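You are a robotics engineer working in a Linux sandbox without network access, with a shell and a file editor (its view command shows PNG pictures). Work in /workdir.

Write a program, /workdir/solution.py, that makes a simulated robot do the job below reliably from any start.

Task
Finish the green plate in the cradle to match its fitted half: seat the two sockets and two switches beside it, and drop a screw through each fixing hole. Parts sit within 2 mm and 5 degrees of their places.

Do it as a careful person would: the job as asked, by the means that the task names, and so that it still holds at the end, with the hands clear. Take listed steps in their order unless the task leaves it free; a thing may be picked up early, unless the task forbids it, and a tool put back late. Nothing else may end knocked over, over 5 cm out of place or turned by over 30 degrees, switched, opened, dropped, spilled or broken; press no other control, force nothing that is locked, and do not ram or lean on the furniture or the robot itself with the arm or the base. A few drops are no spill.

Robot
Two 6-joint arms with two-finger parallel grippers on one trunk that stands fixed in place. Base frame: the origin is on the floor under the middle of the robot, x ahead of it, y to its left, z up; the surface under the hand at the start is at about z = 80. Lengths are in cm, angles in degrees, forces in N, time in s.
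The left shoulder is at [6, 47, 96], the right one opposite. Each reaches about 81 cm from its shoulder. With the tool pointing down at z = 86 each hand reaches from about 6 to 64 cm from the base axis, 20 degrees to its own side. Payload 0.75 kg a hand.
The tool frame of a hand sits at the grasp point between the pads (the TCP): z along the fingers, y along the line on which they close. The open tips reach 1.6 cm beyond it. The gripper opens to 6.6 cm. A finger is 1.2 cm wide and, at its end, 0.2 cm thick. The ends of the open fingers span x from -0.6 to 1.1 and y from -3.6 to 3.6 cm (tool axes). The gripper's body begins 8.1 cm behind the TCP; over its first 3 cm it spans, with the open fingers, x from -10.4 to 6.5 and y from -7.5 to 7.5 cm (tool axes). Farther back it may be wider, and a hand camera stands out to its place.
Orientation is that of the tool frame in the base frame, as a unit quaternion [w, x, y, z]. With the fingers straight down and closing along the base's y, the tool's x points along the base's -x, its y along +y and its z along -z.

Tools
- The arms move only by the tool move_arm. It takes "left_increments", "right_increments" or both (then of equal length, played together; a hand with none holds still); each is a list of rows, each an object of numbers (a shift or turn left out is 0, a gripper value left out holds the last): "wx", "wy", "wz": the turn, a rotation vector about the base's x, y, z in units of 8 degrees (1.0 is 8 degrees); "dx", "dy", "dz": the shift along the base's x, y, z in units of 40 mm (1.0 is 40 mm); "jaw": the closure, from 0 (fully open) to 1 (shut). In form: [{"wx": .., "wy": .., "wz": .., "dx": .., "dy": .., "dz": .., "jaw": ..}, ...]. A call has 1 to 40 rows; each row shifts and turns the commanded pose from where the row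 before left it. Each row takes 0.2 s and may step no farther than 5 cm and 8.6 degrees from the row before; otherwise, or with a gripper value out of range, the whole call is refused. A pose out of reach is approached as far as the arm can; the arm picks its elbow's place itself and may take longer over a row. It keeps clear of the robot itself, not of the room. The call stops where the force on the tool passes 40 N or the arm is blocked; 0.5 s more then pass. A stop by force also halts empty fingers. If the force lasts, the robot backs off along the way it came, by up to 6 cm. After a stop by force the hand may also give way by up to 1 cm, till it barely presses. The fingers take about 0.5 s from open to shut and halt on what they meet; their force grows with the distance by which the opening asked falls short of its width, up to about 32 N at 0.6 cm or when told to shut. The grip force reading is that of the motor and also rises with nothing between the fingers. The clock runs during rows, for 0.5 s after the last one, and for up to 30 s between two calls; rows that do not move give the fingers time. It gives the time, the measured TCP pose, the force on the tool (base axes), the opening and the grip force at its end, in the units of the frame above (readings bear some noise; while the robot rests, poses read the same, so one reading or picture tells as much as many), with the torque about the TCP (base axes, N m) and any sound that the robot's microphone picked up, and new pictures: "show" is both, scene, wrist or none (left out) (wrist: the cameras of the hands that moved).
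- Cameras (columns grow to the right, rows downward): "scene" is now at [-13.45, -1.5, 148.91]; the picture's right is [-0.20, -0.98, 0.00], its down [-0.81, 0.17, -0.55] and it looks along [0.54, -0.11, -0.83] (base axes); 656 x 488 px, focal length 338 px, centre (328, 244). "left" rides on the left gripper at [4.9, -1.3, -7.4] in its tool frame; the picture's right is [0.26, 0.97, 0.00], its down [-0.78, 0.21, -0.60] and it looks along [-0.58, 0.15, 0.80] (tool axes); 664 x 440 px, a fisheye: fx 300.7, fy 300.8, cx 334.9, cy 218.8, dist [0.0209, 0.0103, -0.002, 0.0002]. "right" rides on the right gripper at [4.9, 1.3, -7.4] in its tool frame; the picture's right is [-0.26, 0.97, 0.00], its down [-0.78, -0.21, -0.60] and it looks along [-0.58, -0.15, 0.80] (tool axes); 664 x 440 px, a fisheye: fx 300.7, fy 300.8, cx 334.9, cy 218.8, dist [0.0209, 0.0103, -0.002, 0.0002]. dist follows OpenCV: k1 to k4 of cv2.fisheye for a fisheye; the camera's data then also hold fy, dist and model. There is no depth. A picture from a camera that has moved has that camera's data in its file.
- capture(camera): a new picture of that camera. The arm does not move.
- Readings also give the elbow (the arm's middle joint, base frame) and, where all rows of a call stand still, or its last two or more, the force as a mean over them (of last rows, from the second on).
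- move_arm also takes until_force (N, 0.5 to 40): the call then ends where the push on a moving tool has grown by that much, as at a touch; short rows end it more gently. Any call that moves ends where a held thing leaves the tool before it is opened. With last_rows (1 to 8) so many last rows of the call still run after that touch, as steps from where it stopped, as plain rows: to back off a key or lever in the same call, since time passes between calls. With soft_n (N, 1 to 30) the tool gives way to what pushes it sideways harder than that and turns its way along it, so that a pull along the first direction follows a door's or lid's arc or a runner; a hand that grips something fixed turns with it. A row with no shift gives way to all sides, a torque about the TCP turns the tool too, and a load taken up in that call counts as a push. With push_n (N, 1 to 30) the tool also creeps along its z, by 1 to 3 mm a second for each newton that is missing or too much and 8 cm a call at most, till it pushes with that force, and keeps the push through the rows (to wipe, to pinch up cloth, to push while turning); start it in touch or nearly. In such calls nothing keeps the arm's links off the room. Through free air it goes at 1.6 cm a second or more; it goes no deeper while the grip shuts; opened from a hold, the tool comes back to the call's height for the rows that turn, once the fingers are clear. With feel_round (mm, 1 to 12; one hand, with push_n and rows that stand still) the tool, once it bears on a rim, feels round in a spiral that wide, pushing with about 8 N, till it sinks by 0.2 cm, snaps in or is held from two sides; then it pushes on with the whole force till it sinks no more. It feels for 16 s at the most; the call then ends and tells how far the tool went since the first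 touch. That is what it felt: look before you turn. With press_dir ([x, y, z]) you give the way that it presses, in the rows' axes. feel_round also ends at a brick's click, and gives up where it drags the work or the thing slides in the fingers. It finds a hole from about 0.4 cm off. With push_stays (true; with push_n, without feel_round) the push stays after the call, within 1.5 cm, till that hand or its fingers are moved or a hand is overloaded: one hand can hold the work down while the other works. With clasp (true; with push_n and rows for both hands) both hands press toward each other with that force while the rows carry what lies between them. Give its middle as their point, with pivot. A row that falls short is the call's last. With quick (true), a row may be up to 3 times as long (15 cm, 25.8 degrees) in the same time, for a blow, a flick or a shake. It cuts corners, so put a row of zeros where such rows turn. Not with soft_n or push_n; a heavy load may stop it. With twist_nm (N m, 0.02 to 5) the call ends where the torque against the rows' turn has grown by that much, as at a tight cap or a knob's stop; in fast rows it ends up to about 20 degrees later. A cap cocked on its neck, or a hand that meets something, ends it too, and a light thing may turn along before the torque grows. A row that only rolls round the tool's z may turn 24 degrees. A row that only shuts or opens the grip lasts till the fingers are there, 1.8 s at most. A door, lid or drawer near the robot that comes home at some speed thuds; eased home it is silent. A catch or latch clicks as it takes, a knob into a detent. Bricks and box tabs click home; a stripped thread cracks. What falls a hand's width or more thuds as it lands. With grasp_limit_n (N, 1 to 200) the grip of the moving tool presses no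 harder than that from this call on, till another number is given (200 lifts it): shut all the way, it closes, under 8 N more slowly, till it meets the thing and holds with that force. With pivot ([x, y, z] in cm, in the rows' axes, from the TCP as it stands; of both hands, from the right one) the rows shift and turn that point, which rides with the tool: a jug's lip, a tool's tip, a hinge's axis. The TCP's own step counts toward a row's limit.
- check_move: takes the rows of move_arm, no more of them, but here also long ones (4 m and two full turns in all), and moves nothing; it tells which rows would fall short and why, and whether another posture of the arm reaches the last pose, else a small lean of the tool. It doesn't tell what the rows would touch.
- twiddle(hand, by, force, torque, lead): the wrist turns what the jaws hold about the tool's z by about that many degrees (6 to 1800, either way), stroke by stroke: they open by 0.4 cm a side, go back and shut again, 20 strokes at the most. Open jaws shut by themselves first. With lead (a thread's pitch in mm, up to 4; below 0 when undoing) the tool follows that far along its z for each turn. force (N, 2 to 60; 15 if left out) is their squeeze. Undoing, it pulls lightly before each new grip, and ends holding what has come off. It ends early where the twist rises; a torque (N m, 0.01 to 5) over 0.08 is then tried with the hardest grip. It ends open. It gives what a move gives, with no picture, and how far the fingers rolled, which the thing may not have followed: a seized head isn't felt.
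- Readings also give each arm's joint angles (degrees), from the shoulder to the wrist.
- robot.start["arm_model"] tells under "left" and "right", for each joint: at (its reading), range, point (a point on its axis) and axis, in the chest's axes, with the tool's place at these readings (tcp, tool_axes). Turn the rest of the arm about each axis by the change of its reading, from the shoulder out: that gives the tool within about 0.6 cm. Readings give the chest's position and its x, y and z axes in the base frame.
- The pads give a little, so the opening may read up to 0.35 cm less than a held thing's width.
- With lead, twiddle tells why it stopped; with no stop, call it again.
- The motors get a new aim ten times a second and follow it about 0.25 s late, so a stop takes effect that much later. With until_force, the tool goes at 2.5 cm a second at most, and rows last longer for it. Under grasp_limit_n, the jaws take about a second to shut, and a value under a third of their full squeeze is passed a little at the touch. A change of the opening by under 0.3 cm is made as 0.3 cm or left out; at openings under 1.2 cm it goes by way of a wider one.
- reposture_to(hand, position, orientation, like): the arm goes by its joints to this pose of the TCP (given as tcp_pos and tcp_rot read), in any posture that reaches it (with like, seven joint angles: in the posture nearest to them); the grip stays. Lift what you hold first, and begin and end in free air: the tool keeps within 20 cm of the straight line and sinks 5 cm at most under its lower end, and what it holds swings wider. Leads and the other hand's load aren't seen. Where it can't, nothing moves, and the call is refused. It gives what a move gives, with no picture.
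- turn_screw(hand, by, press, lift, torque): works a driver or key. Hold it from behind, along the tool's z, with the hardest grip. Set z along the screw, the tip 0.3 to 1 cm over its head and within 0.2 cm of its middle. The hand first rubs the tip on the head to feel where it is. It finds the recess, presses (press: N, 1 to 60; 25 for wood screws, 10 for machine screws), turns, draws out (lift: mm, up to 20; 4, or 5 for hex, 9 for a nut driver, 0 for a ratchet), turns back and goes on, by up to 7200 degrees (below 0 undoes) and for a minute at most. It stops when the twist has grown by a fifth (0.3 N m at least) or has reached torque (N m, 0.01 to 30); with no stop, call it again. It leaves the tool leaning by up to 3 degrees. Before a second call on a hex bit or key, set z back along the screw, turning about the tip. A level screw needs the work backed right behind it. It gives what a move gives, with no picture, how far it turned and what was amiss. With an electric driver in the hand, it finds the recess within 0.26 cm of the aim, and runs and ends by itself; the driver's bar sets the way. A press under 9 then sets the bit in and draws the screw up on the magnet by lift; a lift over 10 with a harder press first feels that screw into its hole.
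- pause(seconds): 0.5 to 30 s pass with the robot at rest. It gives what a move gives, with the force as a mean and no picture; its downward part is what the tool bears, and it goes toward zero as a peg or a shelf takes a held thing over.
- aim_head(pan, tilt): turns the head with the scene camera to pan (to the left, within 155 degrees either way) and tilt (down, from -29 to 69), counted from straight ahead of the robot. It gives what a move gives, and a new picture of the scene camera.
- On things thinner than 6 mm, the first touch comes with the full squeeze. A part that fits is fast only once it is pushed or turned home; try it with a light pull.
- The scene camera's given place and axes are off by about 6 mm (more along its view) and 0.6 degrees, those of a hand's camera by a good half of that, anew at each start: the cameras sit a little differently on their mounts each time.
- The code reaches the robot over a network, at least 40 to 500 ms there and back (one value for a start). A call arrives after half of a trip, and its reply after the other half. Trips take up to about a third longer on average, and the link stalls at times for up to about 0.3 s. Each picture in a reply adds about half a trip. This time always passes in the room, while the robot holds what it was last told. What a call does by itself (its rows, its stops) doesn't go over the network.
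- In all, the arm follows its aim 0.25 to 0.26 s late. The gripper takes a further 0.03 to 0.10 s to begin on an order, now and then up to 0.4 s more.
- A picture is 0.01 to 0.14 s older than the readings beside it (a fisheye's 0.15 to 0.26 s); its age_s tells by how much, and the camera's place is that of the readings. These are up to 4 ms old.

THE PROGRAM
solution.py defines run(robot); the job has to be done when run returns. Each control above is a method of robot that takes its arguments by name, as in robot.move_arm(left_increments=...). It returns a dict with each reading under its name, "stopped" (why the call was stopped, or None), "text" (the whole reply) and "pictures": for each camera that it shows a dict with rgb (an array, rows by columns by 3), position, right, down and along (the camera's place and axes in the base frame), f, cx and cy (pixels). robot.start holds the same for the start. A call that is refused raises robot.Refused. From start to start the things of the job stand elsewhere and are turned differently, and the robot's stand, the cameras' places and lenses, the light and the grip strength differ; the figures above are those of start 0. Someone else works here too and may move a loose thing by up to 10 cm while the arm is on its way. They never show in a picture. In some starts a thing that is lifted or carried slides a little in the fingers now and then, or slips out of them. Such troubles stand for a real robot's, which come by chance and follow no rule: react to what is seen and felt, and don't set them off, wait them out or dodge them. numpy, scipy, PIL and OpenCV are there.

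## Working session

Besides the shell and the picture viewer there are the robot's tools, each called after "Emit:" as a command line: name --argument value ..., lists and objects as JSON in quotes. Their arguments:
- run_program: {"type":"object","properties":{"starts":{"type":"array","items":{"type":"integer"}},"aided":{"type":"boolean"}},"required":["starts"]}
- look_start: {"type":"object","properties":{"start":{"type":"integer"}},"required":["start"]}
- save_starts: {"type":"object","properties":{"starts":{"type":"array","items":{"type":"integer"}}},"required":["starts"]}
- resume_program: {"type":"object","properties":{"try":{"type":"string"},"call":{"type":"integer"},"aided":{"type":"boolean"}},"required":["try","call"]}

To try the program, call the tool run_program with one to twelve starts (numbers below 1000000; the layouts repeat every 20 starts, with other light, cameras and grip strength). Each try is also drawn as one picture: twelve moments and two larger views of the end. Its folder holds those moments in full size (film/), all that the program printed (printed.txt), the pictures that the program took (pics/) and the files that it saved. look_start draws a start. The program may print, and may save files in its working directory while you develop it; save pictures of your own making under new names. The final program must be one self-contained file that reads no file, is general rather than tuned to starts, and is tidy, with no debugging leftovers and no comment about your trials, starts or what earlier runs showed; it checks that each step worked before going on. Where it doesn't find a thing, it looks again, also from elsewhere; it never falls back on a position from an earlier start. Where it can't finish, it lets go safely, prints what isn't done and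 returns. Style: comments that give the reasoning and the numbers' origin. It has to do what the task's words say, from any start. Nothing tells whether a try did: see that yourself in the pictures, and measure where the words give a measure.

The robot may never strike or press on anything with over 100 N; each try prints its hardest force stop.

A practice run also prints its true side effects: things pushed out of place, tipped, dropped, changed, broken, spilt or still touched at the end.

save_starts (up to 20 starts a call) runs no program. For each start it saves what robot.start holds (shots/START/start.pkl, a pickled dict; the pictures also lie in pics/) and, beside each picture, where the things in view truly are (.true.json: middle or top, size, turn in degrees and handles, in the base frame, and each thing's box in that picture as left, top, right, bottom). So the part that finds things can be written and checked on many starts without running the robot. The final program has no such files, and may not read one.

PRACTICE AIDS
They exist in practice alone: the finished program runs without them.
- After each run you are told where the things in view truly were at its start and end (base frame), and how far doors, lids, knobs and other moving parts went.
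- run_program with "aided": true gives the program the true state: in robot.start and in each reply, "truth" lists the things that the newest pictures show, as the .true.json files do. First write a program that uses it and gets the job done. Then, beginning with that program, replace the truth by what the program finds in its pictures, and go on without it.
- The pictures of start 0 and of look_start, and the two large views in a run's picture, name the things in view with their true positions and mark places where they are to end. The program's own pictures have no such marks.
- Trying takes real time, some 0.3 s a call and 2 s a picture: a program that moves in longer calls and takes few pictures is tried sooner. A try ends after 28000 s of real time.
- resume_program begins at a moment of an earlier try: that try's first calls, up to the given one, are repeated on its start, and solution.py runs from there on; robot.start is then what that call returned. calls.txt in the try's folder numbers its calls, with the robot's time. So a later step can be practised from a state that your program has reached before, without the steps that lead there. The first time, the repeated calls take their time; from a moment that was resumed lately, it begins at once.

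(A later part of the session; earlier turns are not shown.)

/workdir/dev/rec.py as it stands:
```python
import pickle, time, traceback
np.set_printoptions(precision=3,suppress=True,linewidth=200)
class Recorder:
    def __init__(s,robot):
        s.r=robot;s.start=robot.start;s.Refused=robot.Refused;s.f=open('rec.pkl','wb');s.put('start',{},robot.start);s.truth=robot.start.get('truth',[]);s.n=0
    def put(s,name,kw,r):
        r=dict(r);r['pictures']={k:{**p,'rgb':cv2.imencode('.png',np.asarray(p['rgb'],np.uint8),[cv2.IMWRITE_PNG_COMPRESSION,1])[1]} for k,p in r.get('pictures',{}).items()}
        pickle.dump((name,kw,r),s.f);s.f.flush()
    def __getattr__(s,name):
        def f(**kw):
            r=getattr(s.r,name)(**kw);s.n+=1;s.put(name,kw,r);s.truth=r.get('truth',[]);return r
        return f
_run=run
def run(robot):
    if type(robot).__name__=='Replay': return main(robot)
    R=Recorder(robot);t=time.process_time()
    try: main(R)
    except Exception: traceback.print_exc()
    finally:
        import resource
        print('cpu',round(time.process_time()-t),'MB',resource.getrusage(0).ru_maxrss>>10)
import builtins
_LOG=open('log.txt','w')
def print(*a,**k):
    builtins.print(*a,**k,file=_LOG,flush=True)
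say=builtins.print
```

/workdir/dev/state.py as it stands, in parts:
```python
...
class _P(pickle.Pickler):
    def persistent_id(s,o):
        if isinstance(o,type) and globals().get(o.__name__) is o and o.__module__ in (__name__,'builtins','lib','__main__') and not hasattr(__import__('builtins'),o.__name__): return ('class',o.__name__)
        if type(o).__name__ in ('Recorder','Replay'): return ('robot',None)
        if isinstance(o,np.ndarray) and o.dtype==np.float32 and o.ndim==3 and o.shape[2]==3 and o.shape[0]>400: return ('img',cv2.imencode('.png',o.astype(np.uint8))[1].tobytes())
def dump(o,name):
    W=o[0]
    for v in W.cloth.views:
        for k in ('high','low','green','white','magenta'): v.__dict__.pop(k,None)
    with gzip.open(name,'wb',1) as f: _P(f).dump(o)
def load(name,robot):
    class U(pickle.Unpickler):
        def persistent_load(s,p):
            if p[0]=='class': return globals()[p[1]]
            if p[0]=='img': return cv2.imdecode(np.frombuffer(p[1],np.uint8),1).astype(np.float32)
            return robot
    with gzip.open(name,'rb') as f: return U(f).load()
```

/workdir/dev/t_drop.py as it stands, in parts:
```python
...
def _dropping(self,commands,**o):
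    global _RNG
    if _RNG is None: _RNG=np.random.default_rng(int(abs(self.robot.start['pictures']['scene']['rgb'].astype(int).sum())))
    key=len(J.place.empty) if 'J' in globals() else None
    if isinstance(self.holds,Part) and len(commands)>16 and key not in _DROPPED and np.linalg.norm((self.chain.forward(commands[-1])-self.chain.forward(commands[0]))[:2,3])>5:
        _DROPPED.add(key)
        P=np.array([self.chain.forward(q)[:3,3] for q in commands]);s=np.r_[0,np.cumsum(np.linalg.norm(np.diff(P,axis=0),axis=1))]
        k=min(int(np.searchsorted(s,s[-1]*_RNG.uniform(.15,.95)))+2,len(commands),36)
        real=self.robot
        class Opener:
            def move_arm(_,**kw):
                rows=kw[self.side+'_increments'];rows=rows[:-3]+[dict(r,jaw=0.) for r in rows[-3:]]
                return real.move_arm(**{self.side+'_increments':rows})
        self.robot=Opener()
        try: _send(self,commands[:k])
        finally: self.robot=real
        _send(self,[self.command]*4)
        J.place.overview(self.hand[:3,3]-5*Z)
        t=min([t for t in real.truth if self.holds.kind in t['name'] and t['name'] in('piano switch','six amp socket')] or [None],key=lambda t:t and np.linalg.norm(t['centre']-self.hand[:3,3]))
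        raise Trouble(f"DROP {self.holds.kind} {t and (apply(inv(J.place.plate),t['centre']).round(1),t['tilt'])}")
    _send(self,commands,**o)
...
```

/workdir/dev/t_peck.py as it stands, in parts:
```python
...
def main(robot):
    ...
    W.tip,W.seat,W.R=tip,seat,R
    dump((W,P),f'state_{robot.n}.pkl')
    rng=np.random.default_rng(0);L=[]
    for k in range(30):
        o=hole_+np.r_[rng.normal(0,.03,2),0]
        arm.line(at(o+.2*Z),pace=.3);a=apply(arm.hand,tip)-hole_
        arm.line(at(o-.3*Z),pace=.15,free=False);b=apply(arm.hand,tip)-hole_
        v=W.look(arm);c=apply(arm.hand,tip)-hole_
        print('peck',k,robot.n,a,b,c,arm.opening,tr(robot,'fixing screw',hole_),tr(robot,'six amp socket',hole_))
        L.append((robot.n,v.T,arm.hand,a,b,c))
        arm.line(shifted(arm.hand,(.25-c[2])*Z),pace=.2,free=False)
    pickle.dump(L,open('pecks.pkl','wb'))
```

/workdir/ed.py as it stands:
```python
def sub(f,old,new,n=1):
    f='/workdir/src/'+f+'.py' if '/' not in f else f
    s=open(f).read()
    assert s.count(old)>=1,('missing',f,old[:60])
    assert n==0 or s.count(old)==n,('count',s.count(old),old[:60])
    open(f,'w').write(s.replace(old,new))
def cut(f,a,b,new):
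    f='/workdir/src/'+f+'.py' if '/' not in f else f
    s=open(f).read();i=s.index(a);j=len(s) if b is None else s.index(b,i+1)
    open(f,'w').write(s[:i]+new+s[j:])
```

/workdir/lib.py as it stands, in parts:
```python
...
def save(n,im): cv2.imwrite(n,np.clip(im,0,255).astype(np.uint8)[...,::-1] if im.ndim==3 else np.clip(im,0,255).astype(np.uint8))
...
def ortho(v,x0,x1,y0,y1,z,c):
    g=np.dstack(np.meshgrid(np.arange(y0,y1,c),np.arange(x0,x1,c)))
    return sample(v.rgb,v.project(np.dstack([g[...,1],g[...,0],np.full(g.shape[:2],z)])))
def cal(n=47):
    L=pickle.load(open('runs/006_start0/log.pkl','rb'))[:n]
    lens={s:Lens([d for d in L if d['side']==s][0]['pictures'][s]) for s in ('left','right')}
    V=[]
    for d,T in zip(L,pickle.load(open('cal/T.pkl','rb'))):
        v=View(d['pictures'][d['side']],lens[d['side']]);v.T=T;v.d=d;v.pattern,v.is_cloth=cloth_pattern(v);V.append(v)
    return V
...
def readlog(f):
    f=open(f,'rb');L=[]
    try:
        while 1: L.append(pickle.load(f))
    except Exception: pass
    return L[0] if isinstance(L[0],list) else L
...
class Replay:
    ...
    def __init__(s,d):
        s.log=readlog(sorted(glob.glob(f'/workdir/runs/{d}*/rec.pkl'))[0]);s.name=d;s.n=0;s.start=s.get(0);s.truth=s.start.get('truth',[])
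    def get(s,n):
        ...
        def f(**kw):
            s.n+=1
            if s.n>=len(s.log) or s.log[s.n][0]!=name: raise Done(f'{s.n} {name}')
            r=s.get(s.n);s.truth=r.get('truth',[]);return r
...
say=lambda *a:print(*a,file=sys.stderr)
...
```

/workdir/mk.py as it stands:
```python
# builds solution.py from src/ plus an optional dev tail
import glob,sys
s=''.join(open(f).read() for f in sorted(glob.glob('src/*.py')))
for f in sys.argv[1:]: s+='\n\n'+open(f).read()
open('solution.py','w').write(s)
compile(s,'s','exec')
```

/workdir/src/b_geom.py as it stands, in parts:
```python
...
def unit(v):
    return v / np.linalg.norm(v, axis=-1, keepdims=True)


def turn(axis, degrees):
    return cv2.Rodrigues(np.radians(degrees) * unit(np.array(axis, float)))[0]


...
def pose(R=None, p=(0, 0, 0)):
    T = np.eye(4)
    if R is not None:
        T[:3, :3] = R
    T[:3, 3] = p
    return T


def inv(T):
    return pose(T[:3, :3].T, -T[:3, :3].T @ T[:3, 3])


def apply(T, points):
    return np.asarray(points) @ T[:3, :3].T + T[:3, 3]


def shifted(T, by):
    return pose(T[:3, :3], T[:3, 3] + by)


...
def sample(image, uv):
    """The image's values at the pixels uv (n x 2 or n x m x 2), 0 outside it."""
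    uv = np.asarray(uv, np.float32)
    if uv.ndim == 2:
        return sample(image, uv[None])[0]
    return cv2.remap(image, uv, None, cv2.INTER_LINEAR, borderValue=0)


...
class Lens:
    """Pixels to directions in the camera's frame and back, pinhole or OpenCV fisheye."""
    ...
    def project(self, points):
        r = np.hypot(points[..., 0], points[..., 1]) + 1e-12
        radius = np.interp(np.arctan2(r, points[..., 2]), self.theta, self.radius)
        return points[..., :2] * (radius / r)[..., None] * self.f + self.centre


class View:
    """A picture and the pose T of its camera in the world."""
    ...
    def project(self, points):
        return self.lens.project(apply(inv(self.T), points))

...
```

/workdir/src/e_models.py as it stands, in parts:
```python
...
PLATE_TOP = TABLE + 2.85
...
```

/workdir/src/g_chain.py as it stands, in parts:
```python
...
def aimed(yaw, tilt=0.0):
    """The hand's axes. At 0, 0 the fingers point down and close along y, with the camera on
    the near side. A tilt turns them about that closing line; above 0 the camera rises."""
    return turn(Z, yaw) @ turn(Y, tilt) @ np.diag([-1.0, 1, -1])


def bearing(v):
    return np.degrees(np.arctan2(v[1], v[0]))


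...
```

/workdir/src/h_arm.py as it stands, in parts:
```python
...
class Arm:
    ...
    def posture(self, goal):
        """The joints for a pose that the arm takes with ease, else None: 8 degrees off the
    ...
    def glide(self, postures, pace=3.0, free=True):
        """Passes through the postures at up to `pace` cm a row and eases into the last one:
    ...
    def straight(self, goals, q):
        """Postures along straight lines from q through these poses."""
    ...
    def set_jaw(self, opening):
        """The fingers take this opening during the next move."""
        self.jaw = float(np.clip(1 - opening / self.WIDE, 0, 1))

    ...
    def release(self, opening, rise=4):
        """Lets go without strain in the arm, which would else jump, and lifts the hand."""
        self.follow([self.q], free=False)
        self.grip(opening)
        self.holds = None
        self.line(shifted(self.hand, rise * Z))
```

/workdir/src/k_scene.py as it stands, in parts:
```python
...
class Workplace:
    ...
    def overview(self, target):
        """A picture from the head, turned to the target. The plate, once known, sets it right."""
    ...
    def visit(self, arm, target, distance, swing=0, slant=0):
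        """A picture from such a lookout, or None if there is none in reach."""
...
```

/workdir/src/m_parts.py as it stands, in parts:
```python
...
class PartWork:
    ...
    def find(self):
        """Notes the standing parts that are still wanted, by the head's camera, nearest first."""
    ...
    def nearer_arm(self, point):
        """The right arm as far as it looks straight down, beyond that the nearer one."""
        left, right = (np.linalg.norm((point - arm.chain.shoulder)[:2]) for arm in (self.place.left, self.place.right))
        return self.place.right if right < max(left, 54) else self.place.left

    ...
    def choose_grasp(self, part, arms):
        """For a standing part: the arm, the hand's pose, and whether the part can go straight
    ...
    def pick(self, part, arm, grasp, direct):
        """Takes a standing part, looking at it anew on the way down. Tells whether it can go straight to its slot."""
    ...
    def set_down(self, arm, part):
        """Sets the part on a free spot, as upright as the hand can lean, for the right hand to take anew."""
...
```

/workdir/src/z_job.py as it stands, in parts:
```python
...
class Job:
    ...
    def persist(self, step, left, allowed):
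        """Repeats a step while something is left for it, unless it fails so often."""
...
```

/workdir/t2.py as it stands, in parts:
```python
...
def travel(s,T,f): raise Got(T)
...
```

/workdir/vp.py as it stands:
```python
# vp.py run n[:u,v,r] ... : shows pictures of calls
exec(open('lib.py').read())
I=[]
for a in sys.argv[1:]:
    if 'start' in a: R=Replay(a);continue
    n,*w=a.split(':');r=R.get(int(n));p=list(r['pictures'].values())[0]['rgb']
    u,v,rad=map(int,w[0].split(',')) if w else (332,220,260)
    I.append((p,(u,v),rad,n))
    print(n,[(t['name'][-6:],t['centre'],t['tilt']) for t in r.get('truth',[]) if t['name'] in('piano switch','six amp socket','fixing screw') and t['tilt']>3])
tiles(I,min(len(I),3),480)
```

View /workdir/runs/023_start116/film.png

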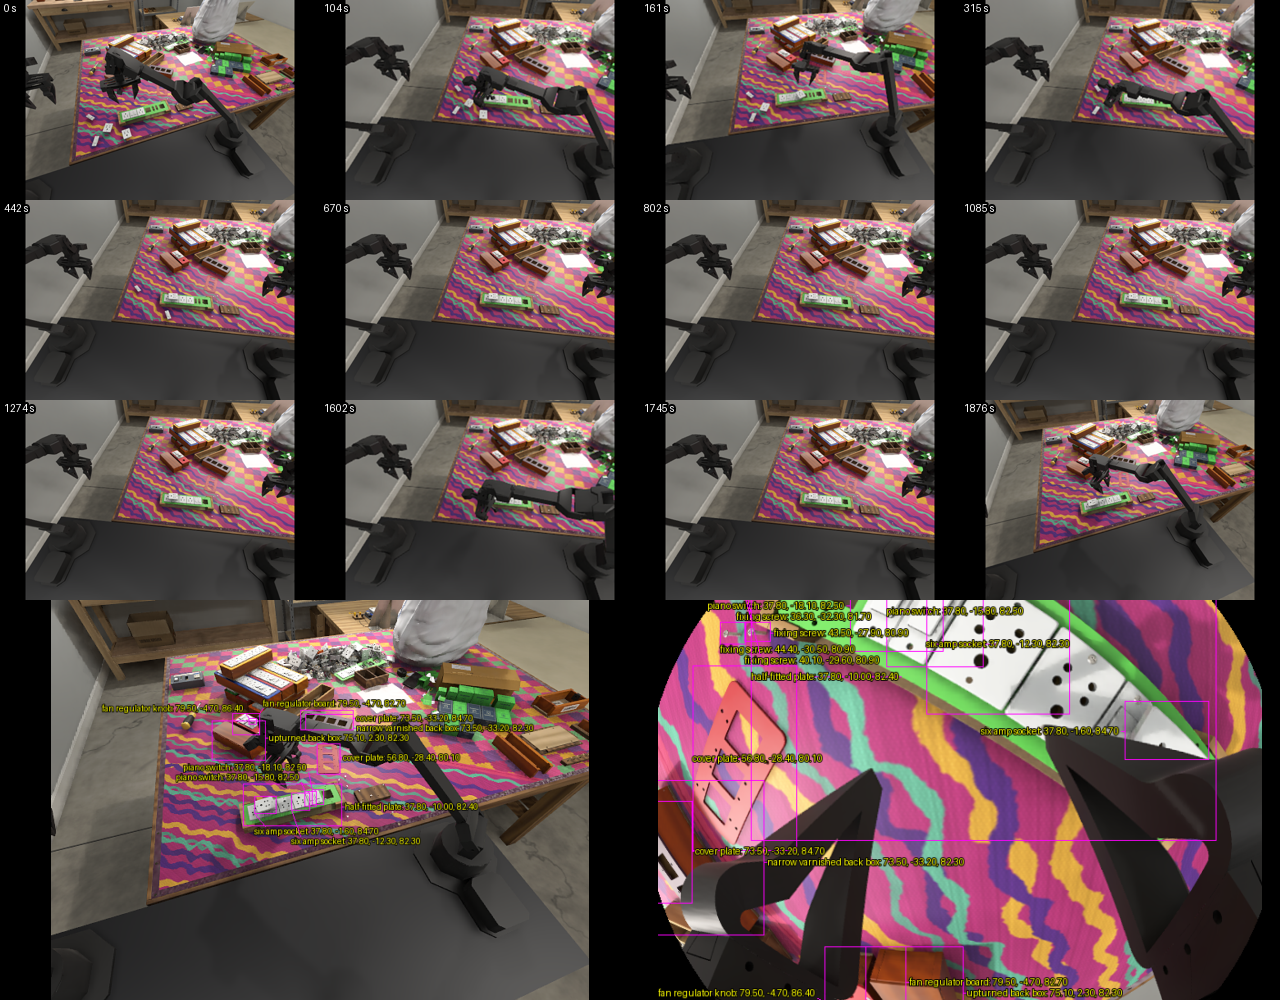

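```bash
cd /workdir && python3 - <<'EOF'
from ed import *
sub('dev/rec.py',"        pickle.dump((name,kw,r),s.f);s.f.flush()","        if s.f.tell()>3e7: s.f=open(f'rec_{s.n:04d}.pkl','wb')\n        pickle.dump((name,kw,r),s.f);s.f.flush()")
sub('./lib.py',"s.log=readlog(sorted(glob.glob(f'/workdir/runs/{d}*/rec.pkl'))[0])","s.log=[e for f in sorted(glob.glob(sorted(glob.glob(f'/workdir/runs/{d}*/'))[0]+'rec*.pkl')) for e in readlog(f)]")
EOF
cat > dev/t_row.py <<'EOF'
# after t_full.py: lets a socket and a switch fall on the fitted half and takes pictures
def _do(self):
    self.persist(self.survey, lambda: not self.surveyed, 3)
    W,P=self.place,self.parts;rng=np.random.default_rng(int(abs(W.robot.start['pictures']['scene']['rgb'].astype(int).sum())))
    ys=list(rng.permutation([rng.uniform(1,6),rng.uniform(9,13)]))
    for kind in ('switch','socket'):
        P.find();part=[p for p in W.parts if p.kind==kind][0];W.parts.remove(part)
        arm,g,_=P.choose_grasp(part,(W.right,W.left));P.pick(part,arm,g,False)
        if arm is W.left:
            P.set_down(arm,part);P.find();part=[p for p in W.parts if p.kind==kind][0];W.parts.remove(part)
            arm,g,_=P.choose_grasp(part,(W.right,));P.pick(part,arm,g,False)
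        at=apply(W.plate,(rng.uniform(-1.5,1.5),ys.pop(),3.6))
        for tilt in (0,-12,-24,-36):
            T=pose(aimed(bearing(at-arm.chain.shoulder)+rng.uniform(-60,30),tilt),at)
            if arm.posture(T) is not None: break
        arm.travel(shifted(T,-2*unit((at-arm.chain.shoulder)*(1,1,0))*rng.choice([0,1,1])),PLATE_TOP+3.5)
        arm.set_jaw(6.6);arm.holds=None
        arm.glide(arm.straight([T],arm.q),2);arm.release(6.6)
        W.overview(at)
        for swing,slant in ((0,0),(100,36),(0,36),(-100,36),(100,24),(-100,24),(0,24)):
            W.visit(P.nearer_arm(at),at-2*Z,17,swing,slant)
        say(W.robot.n,[(t['name'][-6:],apply(inv(W.plate),t['centre']).round(1).tolist(),t['tilt']) for t in W.robot.truth if t['name'] in('piano switch','six amp socket') and abs(apply(inv(W.plate),t['centre'])[1])<17])
Job.do=_do
def verdict(J): pass
EOF
python3 mk.py dev/rec.py dev/t_full.py dev/t_row.py
```

```text
(no output)
```

Emit:
run_program --starts '[105,106,107,109,110,111,112,115]' --aided true

```text
start 105: the program ran to its end; ended at 315 s after 107 calls; force stops 0; side effects: none; picture: runs/024_start105/film.png
truly, at the start (base frame, cm): six amp socket middle [49.9, -12.6, 81.0], turned -56.0 degrees; fixing screw middle [24.8, -36.9, 80.9], turned 179.0 degrees; fixing screw middle [24.4, -51.4, 80.9], turned 131.0 degrees; piano switch middle [29.9, 9.8, 81.2], turned -72.0 degrees; fixing screw middle [31.4, -59.4, 80.9], turned 154.0 degrees; piano switch middle [55.7, -4.5, 81.2], turned 113.0 degrees; six amp socket middle [38.6, 1.1, 81.0], turned 149.0 degrees; fixing screw middle [28.9, -51.8, 80.9], turned 43.0 degrees; half-fitted plate middle [37.8, -25.0, 82.4], turned -90.0 degrees; cover plate middle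 [56.8, -43.4, 80.1], turned 164.0 degrees
truly, at the end (base frame, cm): six amp socket middle [36.5, -23.0, 84.4], turned -133.0 degrees; fixing screw middle [24.8, -36.9, 80.9], turned 179.0 degrees; fixing screw middle [24.4, -51.4, 80.9], turned 131.0 degrees; piano switch middle [35.5, -15.1, 84.5], turned -112.0 degrees; fixing screw middle [31.4, -59.4, 80.9], turned 154.0 degrees; piano switch middle [55.7, -4.5, 81.2], turned 113.0 degrees; six amp socket middle [38.6, 1.1, 81.0], turned 149.0 degrees; fixing screw middle [28.9, -51.8, 80.9], turned 43.0 degrees; cover plate middle [56.8, -43.4, 80.1], turned 164.0 degrees; half-fitted plate middle [37.8, -25.0, 82.4], turned -90.0 degrees; cover plate middle [73.5, -48.2, 84.7], turned -127.0 degrees; narrow varnished back box middle [73.5, -48.2, 82.3], turned -127.0 degrees
truly, parts that move: fan regulator knob turns from 0 (shut) to 240 (open) degrees: 0 at the start, 0 to 0 on the way, 0 at the end; red fan regulator board second rocker turns from -8 (shut) to 8 (open) degrees: -8 at the start, -8 to -8 on the way, -8 at the end; red fan regulator board first rocker turns from -8 (shut) to 8 (open) degrees: -8 at the start, -8 to -8 on the way, -8 at the end
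67 [('socket', [12.4, 12.6, -1.8], 0), ('switch', [-2.0, 10.0, 1.7], 0)]
106 [('socket', [-1.0, 2.1, 1.6], 0), ('switch', [-2.0, 10.0, 1.7], 0)]

start 106: the program ran to its end; ended at 305 s after 101 calls; force stops 0; side effects: none; picture: runs/024_start106/film.png
truly, at the start (base frame, cm): six amp socket middle [43.4, 0.3, 81.0], turned 60.0 degrees; fixing screw middle [24.7, -36.5, 80.9], turned 37.0 degrees; fixing screw middle [22.2, -54.4, 80.9], turned -10.0 degrees; piano switch middle [33.3, 3.9, 81.2], turned -19.0 degrees; fixing screw middle [27.2, -54.5, 80.9], turned 57.0 degrees; piano switch middle [42.8, 12.7, 81.2], turned -135.0 degrees; fixing screw middle [28.8, -39.6, 80.9], turned 111.0 degrees; six amp socket middle [25.9, -8.1, 81.0], turned 148.0 degrees; half-fitted plate middle [37.8, -25.0, 82.4], turned -90.0 degrees; cover plate middle [56.8, -43.4, 80.1], turned 164.0 degrees
truly, at the end (base frame, cm): six amp socket middle [43.4, 0.3, 81.0], turned 60.0 degrees; fixing screw middle [24.7, -36.5, 80.9], turned 37.0 degrees; fixing screw middle [22.2, -54.4, 80.9], turned -10.0 degrees; piano switch middle [37.0, -16.6, 84.5], turned 7.0 degrees; fixing screw middle [27.2, -54.5, 80.9], turned 57.0 degrees; piano switch middle [42.8, 12.7, 81.2], turned -135.0 degrees; fixing screw middle [28.8, -39.6, 80.9], turned 111.0 degrees; six amp socket middle [37.6, -23.2, 84.4], turned 5.0 degrees; fixing screw middle [34.0, -44.0, 80.9], turned -96.0 degrees; cover plate middle [56.8, -43.4, 80.1], turned 164.0 degrees; half-fitted plate middle [37.8, -25.0, 82.4], turned -90.0 degrees; cover plate middle [73.5, -48.2, 84.7], turned -127.0 degrees
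truly, parts that move: fan regulator knob turns from 0 (shut) to 240 (open) degrees: 0 at the start, 0 to 0 on the way, 0 at the end; red fan regulator board second rocker turns from -8 (shut) to 8 (open) degrees: -8 at the start, -8 to -8 on the way, -8 at the end
68 [('switch', [-2.2, 10.0, 1.7], 0), ('socket', [-12.2, 16.9, -1.8], 0)]
100 [('switch', [-1.0, 8.5, 1.7], 67), ('socket', [-0.4, 1.9, 1.5], 0)]

start 107: the program ran to its end; ended at 32 s after 11 calls; force stops 0; side effects: none; picture: runs/024_start107/film.png
truly, at the start (base frame, cm): six amp socket middle [54.6, -22.5, 81.0], turned 35.0 degrees; piano switch middle [41.6, -1.3, 81.2], turned -66.0 degrees; piano switch middle [51.0, -8.0, 81.2], turned -166.0 degrees; six amp socket middle [30.7, -15.6, 81.0], turned -83.0 degrees; half-fitted plate middle [42.8, -30.0, 82.4], turned -90.0 degrees
truly, at the end (base frame, cm): six amp socket middle [54.6, -22.5, 81.0], turned 35.0 degrees; fixing screw middle [37.1, -45.9, 80.2], turned -52.0 degrees; piano switch middle [41.6, -1.3, 81.2], turned -66.0 degrees; fixing screw middle [31.8, -57.8, 80.9], turned -84.0 degrees; piano switch middle [51.0, -8.0, 81.2], turned -166.0 degrees; six amp socket middle [30.7, -15.6, 81.0], turned -83.0 degrees; fixing screw middle [33.6, -60.3, 80.9], turned -95.0 degrees; half-fitted plate middle [42.8, -30.0, 82.4], turned -90.0 degrees; cover plate middle [61.8, -48.4, 80.1], turned 164.0 degrees
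5 the green plate is not in view
8 the green plate is not in view
11 the green plate is not in view
gave up 11 the green plate is not in view

start 109: the program ran to its end; ended at 322 s after 104 calls; force stops 0; side effects: none; picture: runs/024_start109/film.png
truly, at the start (base frame, cm): six amp socket middle [48.6, -3.4, 81.0], turned -93.0 degrees; piano switch middle [29.9, 7.4, 81.2], turned 49.0 degrees; piano switch middle [45.9, 10.6, 81.2], turned -105.0 degrees; six amp socket middle [39.1, 4.1, 81.0], turned -179.0 degrees; half-fitted plate middle [37.8, -20.0, 82.4], turned -90.0 degrees
truly, at the end (base frame, cm): six amp socket middle [48.6, -3.4, 81.0], turned -93.0 degrees; fixing screw middle [27.2, -33.8, 80.9], turned -66.0 degrees; piano switch middle [36.2, -9.6, 84.5], turned 44.0 degrees; fixing screw middle [26.7, -41.4, 80.9], turned -128.0 degrees; fixing screw middle [27.5, -48.1, 80.9], turned -28.0 degrees; piano switch middle [45.9, 10.6, 81.2], turned -105.0 degrees; fixing screw middle [38.6, -37.6, 80.2], turned -23.0 degrees; six amp socket middle [38.7, -16.0, 84.6], turned 163.0 degrees; fixing screw middle [33.6, -56.8, 80.9], turned 9.0 degrees; cover plate middle [56.8, -38.4, 80.1], turned 164.0 degrees; half-fitted plate middle [37.8, -20.0, 82.4], turned -90.0 degrees; cover plate middle [73.5, -43.2, 84.7], turned -127.0 degrees
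truly, parts that move: fan regulator knob turns from 0 (shut) to 240 (open) degrees: 0 at the start, 0 to 0 on the way, 0 at the end; red fan regulator board second rocker turns from -8 (shut) to 8 (open) degrees: -8 at the start, -8 to -8 on the way, -8 at the end; red fan regulator board first rocker turns from -8 (shut) to 8 (open) degrees: -8 at the start, -8 to -8 on the way, -8 at the end
68 [('socket', [10.8, 16.9, -1.8], 0), ('switch', [-1.5, 11.4, 1.7], 0)]
103 [('socket', [10.8, 16.9, -1.8], 0), ('switch', [-1.6, 10.6, 1.7], 0), ('socket', [0.9, 4.3, 1.8], 5)]

start 110: the simulator could not run this start; take another

start 111: the program ran to its end; ended at 293 s after 102 calls; force stops 0; side effects: none; picture: runs/024_start111/film.png
truly, at the start (base frame, cm): six amp socket middle [40.5, 1.6, 81.0], turned -103.0 degrees; fixing screw middle [26.6, -46.4, 80.9], turned 152.0 degrees; fixing screw middle [24.6, -37.2, 80.9], turned -73.0 degrees; piano switch middle [26.6, 7.3, 81.2], turned 6.0 degrees; fixing screw middle [28.0, -55.9, 80.9], turned 76.0 degrees; fixing screw middle [25.0, -51.1, 80.9], turned -12.0 degrees; piano switch middle [45.6, 14.8, 81.2], turned -120.0 degrees; six amp socket middle [25.9, -3.1, 81.0], turned 54.0 degrees; half-fitted plate middle [37.8, -20.0, 82.4], turned -90.0 degrees
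truly, at the end (base frame, cm): six amp socket middle [40.5, 1.6, 81.0], turned -103.0 degrees; fixing screw middle [26.6, -46.4, 80.9], turned 152.0 degrees; fixing screw middle [24.6, -37.2, 80.9], turned -73.0 degrees; piano switch middle [37.2, -16.6, 84.5], turned -163.0 degrees; fixing screw middle [28.0, -55.9, 80.9], turned 76.0 degrees; fixing screw middle [25.0, -51.1, 80.9], turned -12.0 degrees; piano switch middle [45.6, 14.8, 81.2], turned -120.0 degrees; fixing screw middle [43.4, -41.4, 80.2], turned -62.0 degrees; six amp socket middle [39.4, -9.3, 84.4], turned 55.0 degrees; fixing screw middle [33.7, -63.5, 80.9], turned -143.0 degrees; cover plate middle [56.8, -38.4, 80.1], turned 164.0 degrees; half-fitted plate middle [37.8, -20.0, 82.4], turned -90.0 degrees; cover plate middle [73.5, -43.2, 84.7], turned -127.0 degrees
truly, parts that move: fan regulator knob turns from 0 (shut) to 240 (open) degrees: 0 at the start, 0 to 0 on the way, 0 at the end; red fan regulator board second rocker turns from -8 (shut) to 8 (open) degrees: -8 at the start, -8 to -8 on the way, -8 at the end; red fan regulator board first rocker turns from -8 (shut) to 8 (open) degrees: -8 at the start, -8 to -8 on the way, -8 at the end
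67 [('switch', [-1.2, 3.4, 1.6], 0), ('socket', [-12.7, 16.8, -1.8], 0)]
101 [('switch', [-1.2, 3.4, 1.6], 0), ('socket', [0.9, 10.8, 1.6], 0)]

start 112: the program ran to its end; ended at 354 s after 127 calls; force stops 0; side effects: none; picture: runs/024_start112/film.png
truly, at the start (base frame, cm): six amp socket middle [41.4, 2.5, 81.0], turned 151.0 degrees; fixing screw middle [27.0, -56.1, 80.9], turned 90.0 degrees; piano switch middle [32.7, 12.2, 81.2], turned -73.0 degrees; fixing screw middle [23.9, -40.1, 80.9], turned 174.0 degrees; piano switch middle [52.0, 11.8, 81.2], turned 96.0 degrees; fixing screw middle [30.6, -36.2, 80.9], turned -120.0 degrees; fixing screw middle [30.6, -46.2, 80.9], turned 60.0 degrees; six amp socket middle [25.5, -7.5, 81.0], turned -39.0 degrees; fixing screw middle [26.4, -49.3, 80.9], turned -15.0 degrees; half-fitted plate middle [37.8, -25.0, 82.4], turned -90.0 degrees
truly, at the end (base frame, cm): six amp socket middle [41.4, 2.5, 81.0], turned 151.0 degrees; fixing screw middle [27.0, -56.1, 80.9], turned 90.0 degrees; piano switch middle [37.2, -12.5, 84.5], turned -132.0 degrees; fixing screw middle [23.9, -40.1, 80.9], turned 174.0 degrees; piano switch middle [52.0, 11.8, 81.2], turned 96.0 degrees; fixing screw middle [30.6, -36.2, 80.9], turned -120.0 degrees; six amp socket middle [36.9, -21.5, 84.6], turned -124.0 degrees; fixing screw middle [26.4, -49.3, 80.9], turned -15.0 degrees; cover plate middle [56.8, -43.4, 80.1], turned 164.0 degrees; half-fitted plate middle [37.8, -25.0, 82.4], turned -90.0 degrees; cover plate middle [73.5, -48.2, 84.7], turned -127.0 degrees
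truly, parts that move: fan regulator knob turns from 0 (shut) to 240 (open) degrees: 0 at the start, 0 to 0 on the way, 0 at the end; red fan regulator board second rocker turns from -8 (shut) to 8 (open) degrees: -8 at the start, -8 to -8 on the way, -8 at the end; red fan regulator board first rocker turns from -8 (shut) to 8 (open) degrees: -8 at the start, -8 to -8 on the way, -8 at the end
94 [('switch', [-1.1, 12.5, 1.7], 0)]
126 [('switch', [-1.1, 12.5, 1.7], 0), ('socket', [-1.4, 3.5, 1.8], 6)]

start 115: the program ran to its end; ended at 299 s after 101 calls; force stops 0; side effects: none; picture: runs/024_start115/film.png
truly, at the start (base frame, cm): six amp socket middle [51.3, -19.2, 81.0], turned -58.0 degrees; fixing screw middle [24.5, -42.5, 80.9], turned 49.0 degrees; fixing screw middle [27.1, -57.6, 80.9], turned -83.0 degrees; piano switch middle [30.8, -0.2, 81.2], turned 100.0 degrees; fixing screw middle [22.3, -55.7, 80.9], turned 163.0 degrees; fixing screw middle [30.4, -66.3, 80.2], turned 16.0 degrees; piano switch middle [57.4, -1.1, 81.2], turned 0.0 degrees; fixing screw middle [29.7, -44.5, 80.9], turned -41.0 degrees; six amp socket middle [28.6, -15.0, 81.0], turned 174.0 degrees; fixing screw middle [36.8, -70.4, 80.9], turned 141.0 degrees; fixing screw middle [29.5, -71.0, 80.9], turned 79.0 degrees; half-fitted plate middle [37.8, -30.0, 82.4], turned -90.0 degrees; cover plate middle [56.8, -48.4, 80.1], turned 164.0 degrees
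truly, at the end (base frame, cm): six amp socket middle [51.3, -19.2, 81.0], turned -58.0 degrees; fixing screw middle [24.5, -42.5, 80.9], turned 49.0 degrees; fixing screw middle [27.1, -57.6, 80.9], turned -83.0 degrees; piano switch middle [37.1, -26.5, 84.5], turned -21.0 degrees; fixing screw middle [22.3, -55.7, 80.9], turned 163.0 degrees; fixing screw middle [30.4, -66.3, 80.2], turned 16.0 degrees; piano switch middle [57.4, -1.1, 81.2], turned 0.0 degrees; fixing screw middle [29.7, -44.5, 80.9], turned -41.0 degrees; six amp socket middle [37.1, -18.6, 84.4], turned -144.0 degrees; fixing screw middle [36.8, -70.4, 80.9], turned 141.0 degrees; fixing screw middle [29.5, -71.0, 80.9], turned 79.0 degrees; half-fitted plate middle [37.8, -30.0, 82.4], turned -90.0 degrees; cover plate middle [56.8, -48.4, 80.1], turned 164.0 degrees; cover plate middle [73.5, -53.2, 84.7], turned -127.0 degrees
truly, parts that move: fan regulator knob turns from 0 (shut) to 240 (open) degrees: 0 at the start, 0 to 0 on the way, 0 at the end; red fan regulator board second rocker turns from -8 (shut) to 8 (open) degrees: -8 at the start, -8 to -8 on the way, -8 at the end; red fan regulator board first rocker turns from -8 (shut) to 8 (open) degrees: -8 at the start, -8 to -8 on the way, -8 at the end
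67 [('socket', [13.0, 10.9, -1.8], 0), ('switch', [-1.1, 3.4, 1.7], 0), ('socket', [-9.8, 14.8, -1.8], 0)]
100 [('socket', [13.0, 10.9, -1.8], 0), ('switch', [-1.1, 3.4, 1.7], 0), ('socket', [-1.2, 11.3, 1.6], 0)]
```

```bash
cd /workdir && cat runs/024_start107/log.txt | head; python3 vp.py 024_start107 3:328,244,330 4:328,244,330 5:328,244,330; grep -h "^plate" runs/02*/log.txt | sed -E 's/.*float32\(([0-9.]+)\).*/\1/' | sort | uniq -c | awk '{printf "%s:%s ",$2,$1}'; echo; for d in runs/02[0-4]*; do grep -m2 "^plate" $d/log.txt | sed -E 's/^plate \[\(np.float32\(([0-9.]+)\).*/\1/' | tr '\n' ' '; echo -n "| "; done
```

```text
===== 0 4 8
mount 0.8414634146341463 [-0.027  0.194  0.294 -0.002 -0.001  0.003]
mount 0.9634146341463414 [ 0.25   0.007 -0.151  0.002  0.    -0.002]
plate []
plate []
plate []
Trying again: the green plate is not in view.
===== 5 4 8
mount 0.8414634146341463 [ 0.007  0.005 -0.005 -0.001 -0.001  0.001]
mount 0.9634146341463414 [-0.001  0.003  0.001  0.001  0.    -0.   ]
3 []
4 []
5 []
0.52:1 0.54:2 0.56:1 0.58:1 0.59:8 0.6:10 0.61:28 0.62:18 0.63:17 0.64:11 0.65:14 0.66:7 0.67:13 0.68:10 0.69:23 0.7:23 0.71:14 0.72:18 0.73:21 0.74:26 0.75:17 0.76:5 0.77:9 0.78:3 0.79:1 0.8:2 0.81:2 0.82:2 0.83:2 0.84:3 0.85:3 0.86:5 0.87:2 0.88:10 0.89:7 0.9:2 0.91:1 plate:14 
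0.65 0.89 | 0.73 0.88 | 0.7 0.88 | 0.72 0.86 | 0.62 0.84 | 0.73 0.88 | 0.73 0.9 | 0.77 0.88 | 0.68 0.84 | 0.61 0.85 | 0.61 0.83 | 0.72 0.89 | 0.69 0.89 | 0.72 0.88 | 0.69 0.87 | 0.76 0.88 | 0.75 0.91 | 0.67 0.86 | 0.63 0.82 | 0.72 0.86 | 0.65 0.85 | 0.62 0.85 | 0.72 0.88 | 0.7 0.89 | 0.76 0.87 | 0.75 0.89 | 0.62 0.83 | 0.6 0.76 | 0.77 0.89 | 0.7 0.88 | 0.75 0.88 | 0.63 0.81 | 0.69 0.84 | 0.72 0.88 | plate [] plate [] | 0.7 0.86 | 0.8 0.9 | 0.66 0.86 | 0.7 0.89 | 
```

View /workdir/m.png

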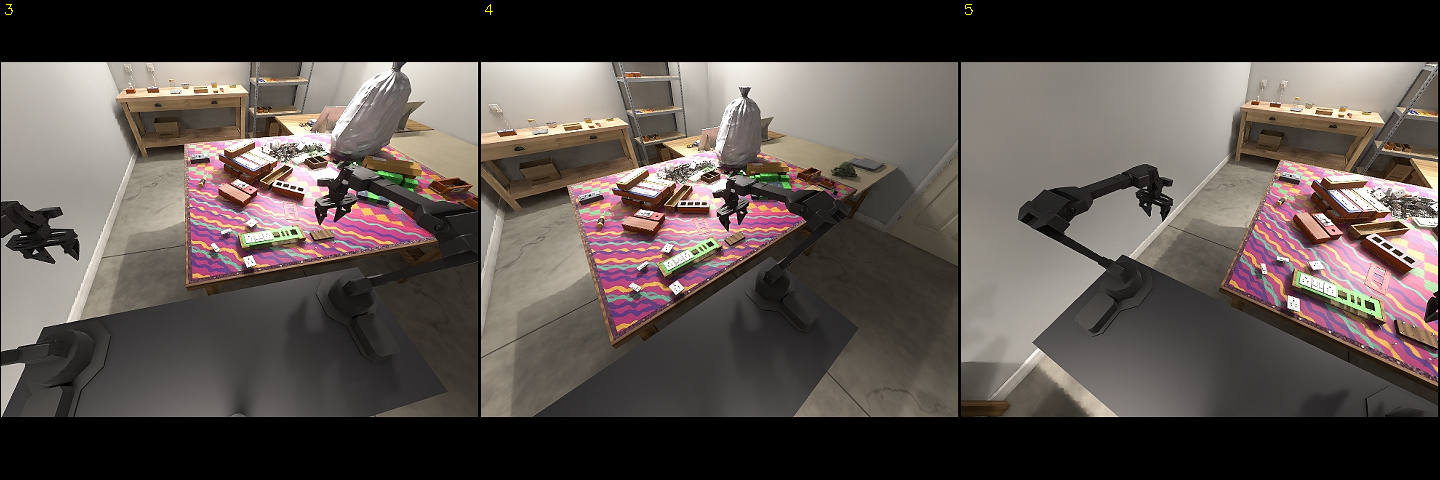

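Emit:
save_starts --starts '[200,201,202,203,204,205,206,207,208,209,210,211,212,213,214,215,216,217,218,219]'

```text
shots/200: start.pkl, pics/000_scene.true.json, pics/000_right.true.json, pics/000_left.true.json
shots/201: start.pkl, pics/000_scene.true.json, pics/000_right.true.json, pics/000_left.true.json
shots/202: start.pkl, pics/000_scene.true.json, pics/000_right.true.json, pics/000_left.true.json
shots/203: start.pkl, pics/000_scene.true.json, pics/000_right.true.json, pics/000_left.true.json
shots/204: start.pkl, pics/000_scene.true.json, pics/000_right.true.json, pics/000_left.true.json
shots/205: start.pkl, pics/000_scene.true.json, pics/000_right.true.json, pics/000_left.true.json
shots/206: start.pkl, pics/000_scene.true.json, pics/000_right.true.json, pics/000_left.true.json
shots/207: start.pkl, pics/000_scene.true.json, pics/000_right.true.json, pics/000_left.true.json
shots/208: start.pkl, pics/000_scene.true.json, pics/000_right.true.json, pics/000_left.true.json
shots/209: start.pkl, pics/000_scene.true.json, pics/000_right.true.json, pics/000_left.true.json
start 210: the simulator could not run this start; take another
shots/211: start.pkl, pics/000_scene.true.json, pics/000_right.true.json, pics/000_left.true.json
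shots/212: start.pkl, pics/000_scene.true.json, pics/000_right.true.json, pics/000_left.true.json
shots/213: start.pkl, pics/000_scene.true.json, pics/000_right.true.json, pics/000_left.true.json
shots/214: start.pkl, pics/000_scene.true.json, pics/000_right.true.json, pics/000_left.true.json
shots/215: start.pkl, pics/000_scene.true.json, pics/000_right.true.json, pics/000_left.true.json
shots/216: start.pkl, pics/000_scene.true.json, pics/000_right.true.json, pics/000_left.true.json
shots/217: start.pkl, pics/000_scene.true.json, pics/000_right.true.json, pics/000_left.true.json
shots/218: start.pkl, pics/000_scene.true.json, pics/000_right.true.json, pics/000_left.true.json
shots/219: start.pkl, pics/000_scene.true.json, pics/000_right.true.json, pics/000_left.true.json
```

Emit:
save_starts --starts '[220,221,222,223,224,225,226,227,228,229,230,231,232,233,234,235,236,237,238,239]'

```text
shots/220: start.pkl, pics/000_scene.true.json, pics/000_right.true.json, pics/000_left.true.json
shots/221: start.pkl, pics/000_scene.true.json, pics/000_right.true.json, pics/000_left.true.json
shots/222: start.pkl, pics/000_scene.true.json, pics/000_right.true.json, pics/000_left.true.json
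shots/223: start.pkl, pics/000_scene.true.json, pics/000_right.true.json, pics/000_left.true.json
shots/224: start.pkl, pics/000_scene.true.json, pics/000_right.true.json, pics/000_left.true.json
shots/225: start.pkl, pics/000_scene.true.json, pics/000_right.true.json, pics/000_left.true.json
shots/226: start.pkl, pics/000_scene.true.json, pics/000_right.true.json, pics/000_left.true.json
shots/227: start.pkl, pics/000_scene.true.json, pics/000_right.true.json, pics/000_left.true.json
shots/228: start.pkl, pics/000_scene.true.json, pics/000_right.true.json, pics/000_left.true.json
shots/229: start.pkl, pics/000_scene.true.json, pics/000_right.true.json, pics/000_left.true.json
start 230: the simulator could not run this start; take another
shots/231: start.pkl, pics/000_scene.true.json, pics/000_right.true.json, pics/000_left.true.json
shots/232: start.pkl, pics/000_scene.true.json, pics/000_right.true.json, pics/000_left.true.json
shots/233: start.pkl, pics/000_scene.true.json, pics/000_right.true.json, pics/000_left.true.json
shots/234: start.pkl, pics/000_scene.true.json, pics/000_right.true.json, pics/000_left.true.json
shots/235: start.pkl, pics/000_scene.true.json, pics/000_right.true.json, pics/000_left.true.json
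shots/236: start.pkl, pics/000_scene.true.json, pics/000_right.true.json, pics/000_left.true.json
shots/237: start.pkl, pics/000_scene.true.json, pics/000_right.true.json, pics/000_left.true.json
shots/238: start.pkl, pics/000_scene.true.json, pics/000_right.true.json, pics/000_left.true.json
shots/239: start.pkl, pics/000_scene.true.json, pics/000_right.true.json, pics/000_left.true.json
```

Emit:
save_starts --starts '[240,241,242,243,244,245,246,247,248,249,250,251,252,253,254,255,256,257,258,259]'

```text
shots/240: start.pkl, pics/000_scene.true.json, pics/000_right.true.json, pics/000_left.true.json
shots/241: start.pkl, pics/000_scene.true.json, pics/000_right.true.json, pics/000_left.true.json
shots/242: start.pkl, pics/000_scene.true.json, pics/000_right.true.json, pics/000_left.true.json
shots/243: start.pkl, pics/000_scene.true.json, pics/000_right.true.json, pics/000_left.true.json
shots/244: start.pkl, pics/000_scene.true.json, pics/000_right.true.json, pics/000_left.true.json
shots/245: start.pkl, pics/000_scene.true.json, pics/000_right.true.json, pics/000_left.true.json
shots/246: start.pkl, pics/000_scene.true.json, pics/000_right.true.json, pics/000_left.true.json
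shots/247: start.pkl, pics/000_scene.true.json, pics/000_right.true.json, pics/000_left.true.json
shots/248: start.pkl, pics/000_scene.true.json, pics/000_right.true.json, pics/000_left.true.json
shots/249: start.pkl, pics/000_scene.true.json, pics/000_right.true.json, pics/000_left.true.json
start 250: the simulator could not run this start; take another
shots/251: start.pkl, pics/000_scene.true.json, pics/000_right.true.json, pics/000_left.true.json
shots/252: start.pkl, pics/000_scene.true.json, pics/000_right.true.json, pics/000_left.true.json
shots/253: start.pkl, pics/000_scene.true.json, pics/000_right.true.json, pics/000_left.true.json
shots/254: start.pkl, pics/000_scene.true.json, pics/000_right.true.json, pics/000_left.true.json
shots/255: start.pkl, pics/000_scene.true.json, pics/000_right.true.json, pics/000_left.true.json
shots/256: start.pkl, pics/000_scene.true.json, pics/000_right.true.json, pics/000_left.true.json
shots/257: start.pkl, pics/000_scene.true.json, pics/000_right.true.json, pics/000_left.true.json
shots/258: start.pkl, pics/000_scene.true.json, pics/000_right.true.json, pics/000_left.true.json
shots/259: start.pkl, pics/000_scene.true.json, pics/000_right.true.json, pics/000_left.true.json
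```

Emit:
save_starts --starts '[260,261,262,263,264,265,266,267,268,269,270,271,272,273,274,275,276,277,278,107]'

```text
shots/260: start.pkl, pics/000_scene.true.json, pics/000_right.true.json, pics/000_left.true.json
shots/261: start.pkl, pics/000_scene.true.json, pics/000_right.true.json, pics/000_left.true.json
shots/262: start.pkl, pics/000_scene.true.json, pics/000_right.true.json, pics/000_left.true.json
shots/263: start.pkl, pics/000_scene.true.json, pics/000_right.true.json, pics/000_left.true.json
shots/264: start.pkl, pics/000_scene.true.json, pics/000_right.true.json, pics/000_left.true.json
shots/265: start.pkl, pics/000_scene.true.json, pics/000_right.true.json, pics/000_left.true.json
shots/266: start.pkl, pics/000_scene.true.json, pics/000_right.true.json, pics/000_left.true.json
shots/267: start.pkl, pics/000_scene.true.json, pics/000_right.true.json, pics/000_left.true.json
shots/268: start.pkl, pics/000_scene.true.json, pics/000_right.true.json, pics/000_left.true.json
shots/269: start.pkl, pics/000_scene.true.json, pics/000_right.true.json, pics/000_left.true.json
shots/270: start.pkl, pics/000_scene.true.json, pics/000_right.true.json, pics/000_left.true.json
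shots/271: start.pkl, pics/000_scene.true.json, pics/000_right.true.json, pics/000_left.true.json
shots/272: start.pkl, pics/000_scene.true.json, pics/000_right.true.json, pics/000_left.true.json
shots/273: start.pkl, pics/000_scene.true.json, pics/000_right.true.json, pics/000_left.true.json
shots/274: start.pkl, pics/000_scene.true.json, pics/000_right.true.json, pics/000_left.true.json
shots/275: start.pkl, pics/000_scene.true.json, pics/000_right.true.json, pics/000_left.true.json
shots/276: start.pkl, pics/000_scene.true.json, pics/000_right.true.json, pics/000_left.true.json
shots/277: start.pkl, pics/000_scene.true.json, pics/000_right.true.json, pics/000_left.true.json
shots/278: start.pkl, pics/000_scene.true.json, pics/000_right.true.json, pics/000_left.true.json
shots/107: start.pkl, pics/000_scene.true.json, pics/000_right.true.json, pics/000_left.true.json
```

```bash
cd /workdir && ls shots | wc -l && cat > sc.py <<'EOF'
exec(open('lib.py').read())
import json
def shots():
    for d in sorted(os.listdir('shots'),key=int):
        f=f'shots/{d}/start.pkl'
        if not os.path.exists(f): continue
        s=pickle.load(open(f,'rb'));p=s['pictures']['scene'];v=View(p,Lens(p))
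        t=json.load(open(f'shots/{d}/pics/000_scene.true.json'));t=t if isinstance(t,list) else t['things']
        yield int(d),s,v,t
if __name__=='__main__' and sys.argv[0]=='sc.py':
    O=[]
    for d,s,v,t in shots():
        pl=[x for x in t if x['name']=='half-fitted plate']
        if not pl: continue
        P=pose(turn(Z,pl[0]['yaw']+90),[*pl[0]['centre'][:2],PLATE_TOP])
        pts=apply(P,[(x,y,0) for x in (-2.9,2.9) for y in np.arange(-13,0,.5)]+[(x,-14.2,0) for x in (-2,0,2)])
        c=sample(v.rgb,v.project(pts));g=(c[:,1]-c[:,[0,2]].max(1))/c.max(1)
        O.append((np.median(g),d,np.median(c,0),ortho(v,P[0,3]-18,P[0,3]+22,P[1,3]-35,P[1,3]+42,82.5,.2)[::-1,::-1]))
    O.sort(key=lambda o:o[0])
    for o in O[:12]+O[-4:]: print(round(o[0],2),o[1],o[2])
    T=[cv2.putText(np.ascontiguousarray(o[3].astype(np.uint8)),str(o[1]),(3,14),0,.5,(255,255,0)) for o in O[:12]+O[-4:]]
    h,w=min(t.shape[0] for t in T),min(t.shape[1] for t in T)
    save('m.png',np.vstack([np.hstack([t[:h,:w] for t in T[i:i+4]]) for i in range(0,16,4)]))
EOF
python3 sc.py
```

```text
97
-0.11 262 [121.176 112.789  78.949]
-0.09 249 [105.624  95.249  62.438]
-0.09 270 [95.924 87.458 65.422]
-0.05 4 [97.996 93.336 58.811]
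-0.05 0 [127.977 101.977 103.228]
0.08 107 [232.641 254.365 214.75 ]
0.11 11 [193.15 180.25 165.  ]
0.17 222 [155.25  177.222 114.705]
0.18 201 [ 89.734 104.679  69.074]
0.2 209 [116.356 125.989 105.16 ]
0.2 257 [105.137 119.07   67.523]
0.21 202 [175.012 216.857 140.09 ]
0.42 266 [116.16  201.109  94.34 ]
0.43 229 [ 95.035 168.6    79.992]
0.43 13 [114.961 201.936 105.063]
0.44 236 [111.484 199.941 101.415]
```

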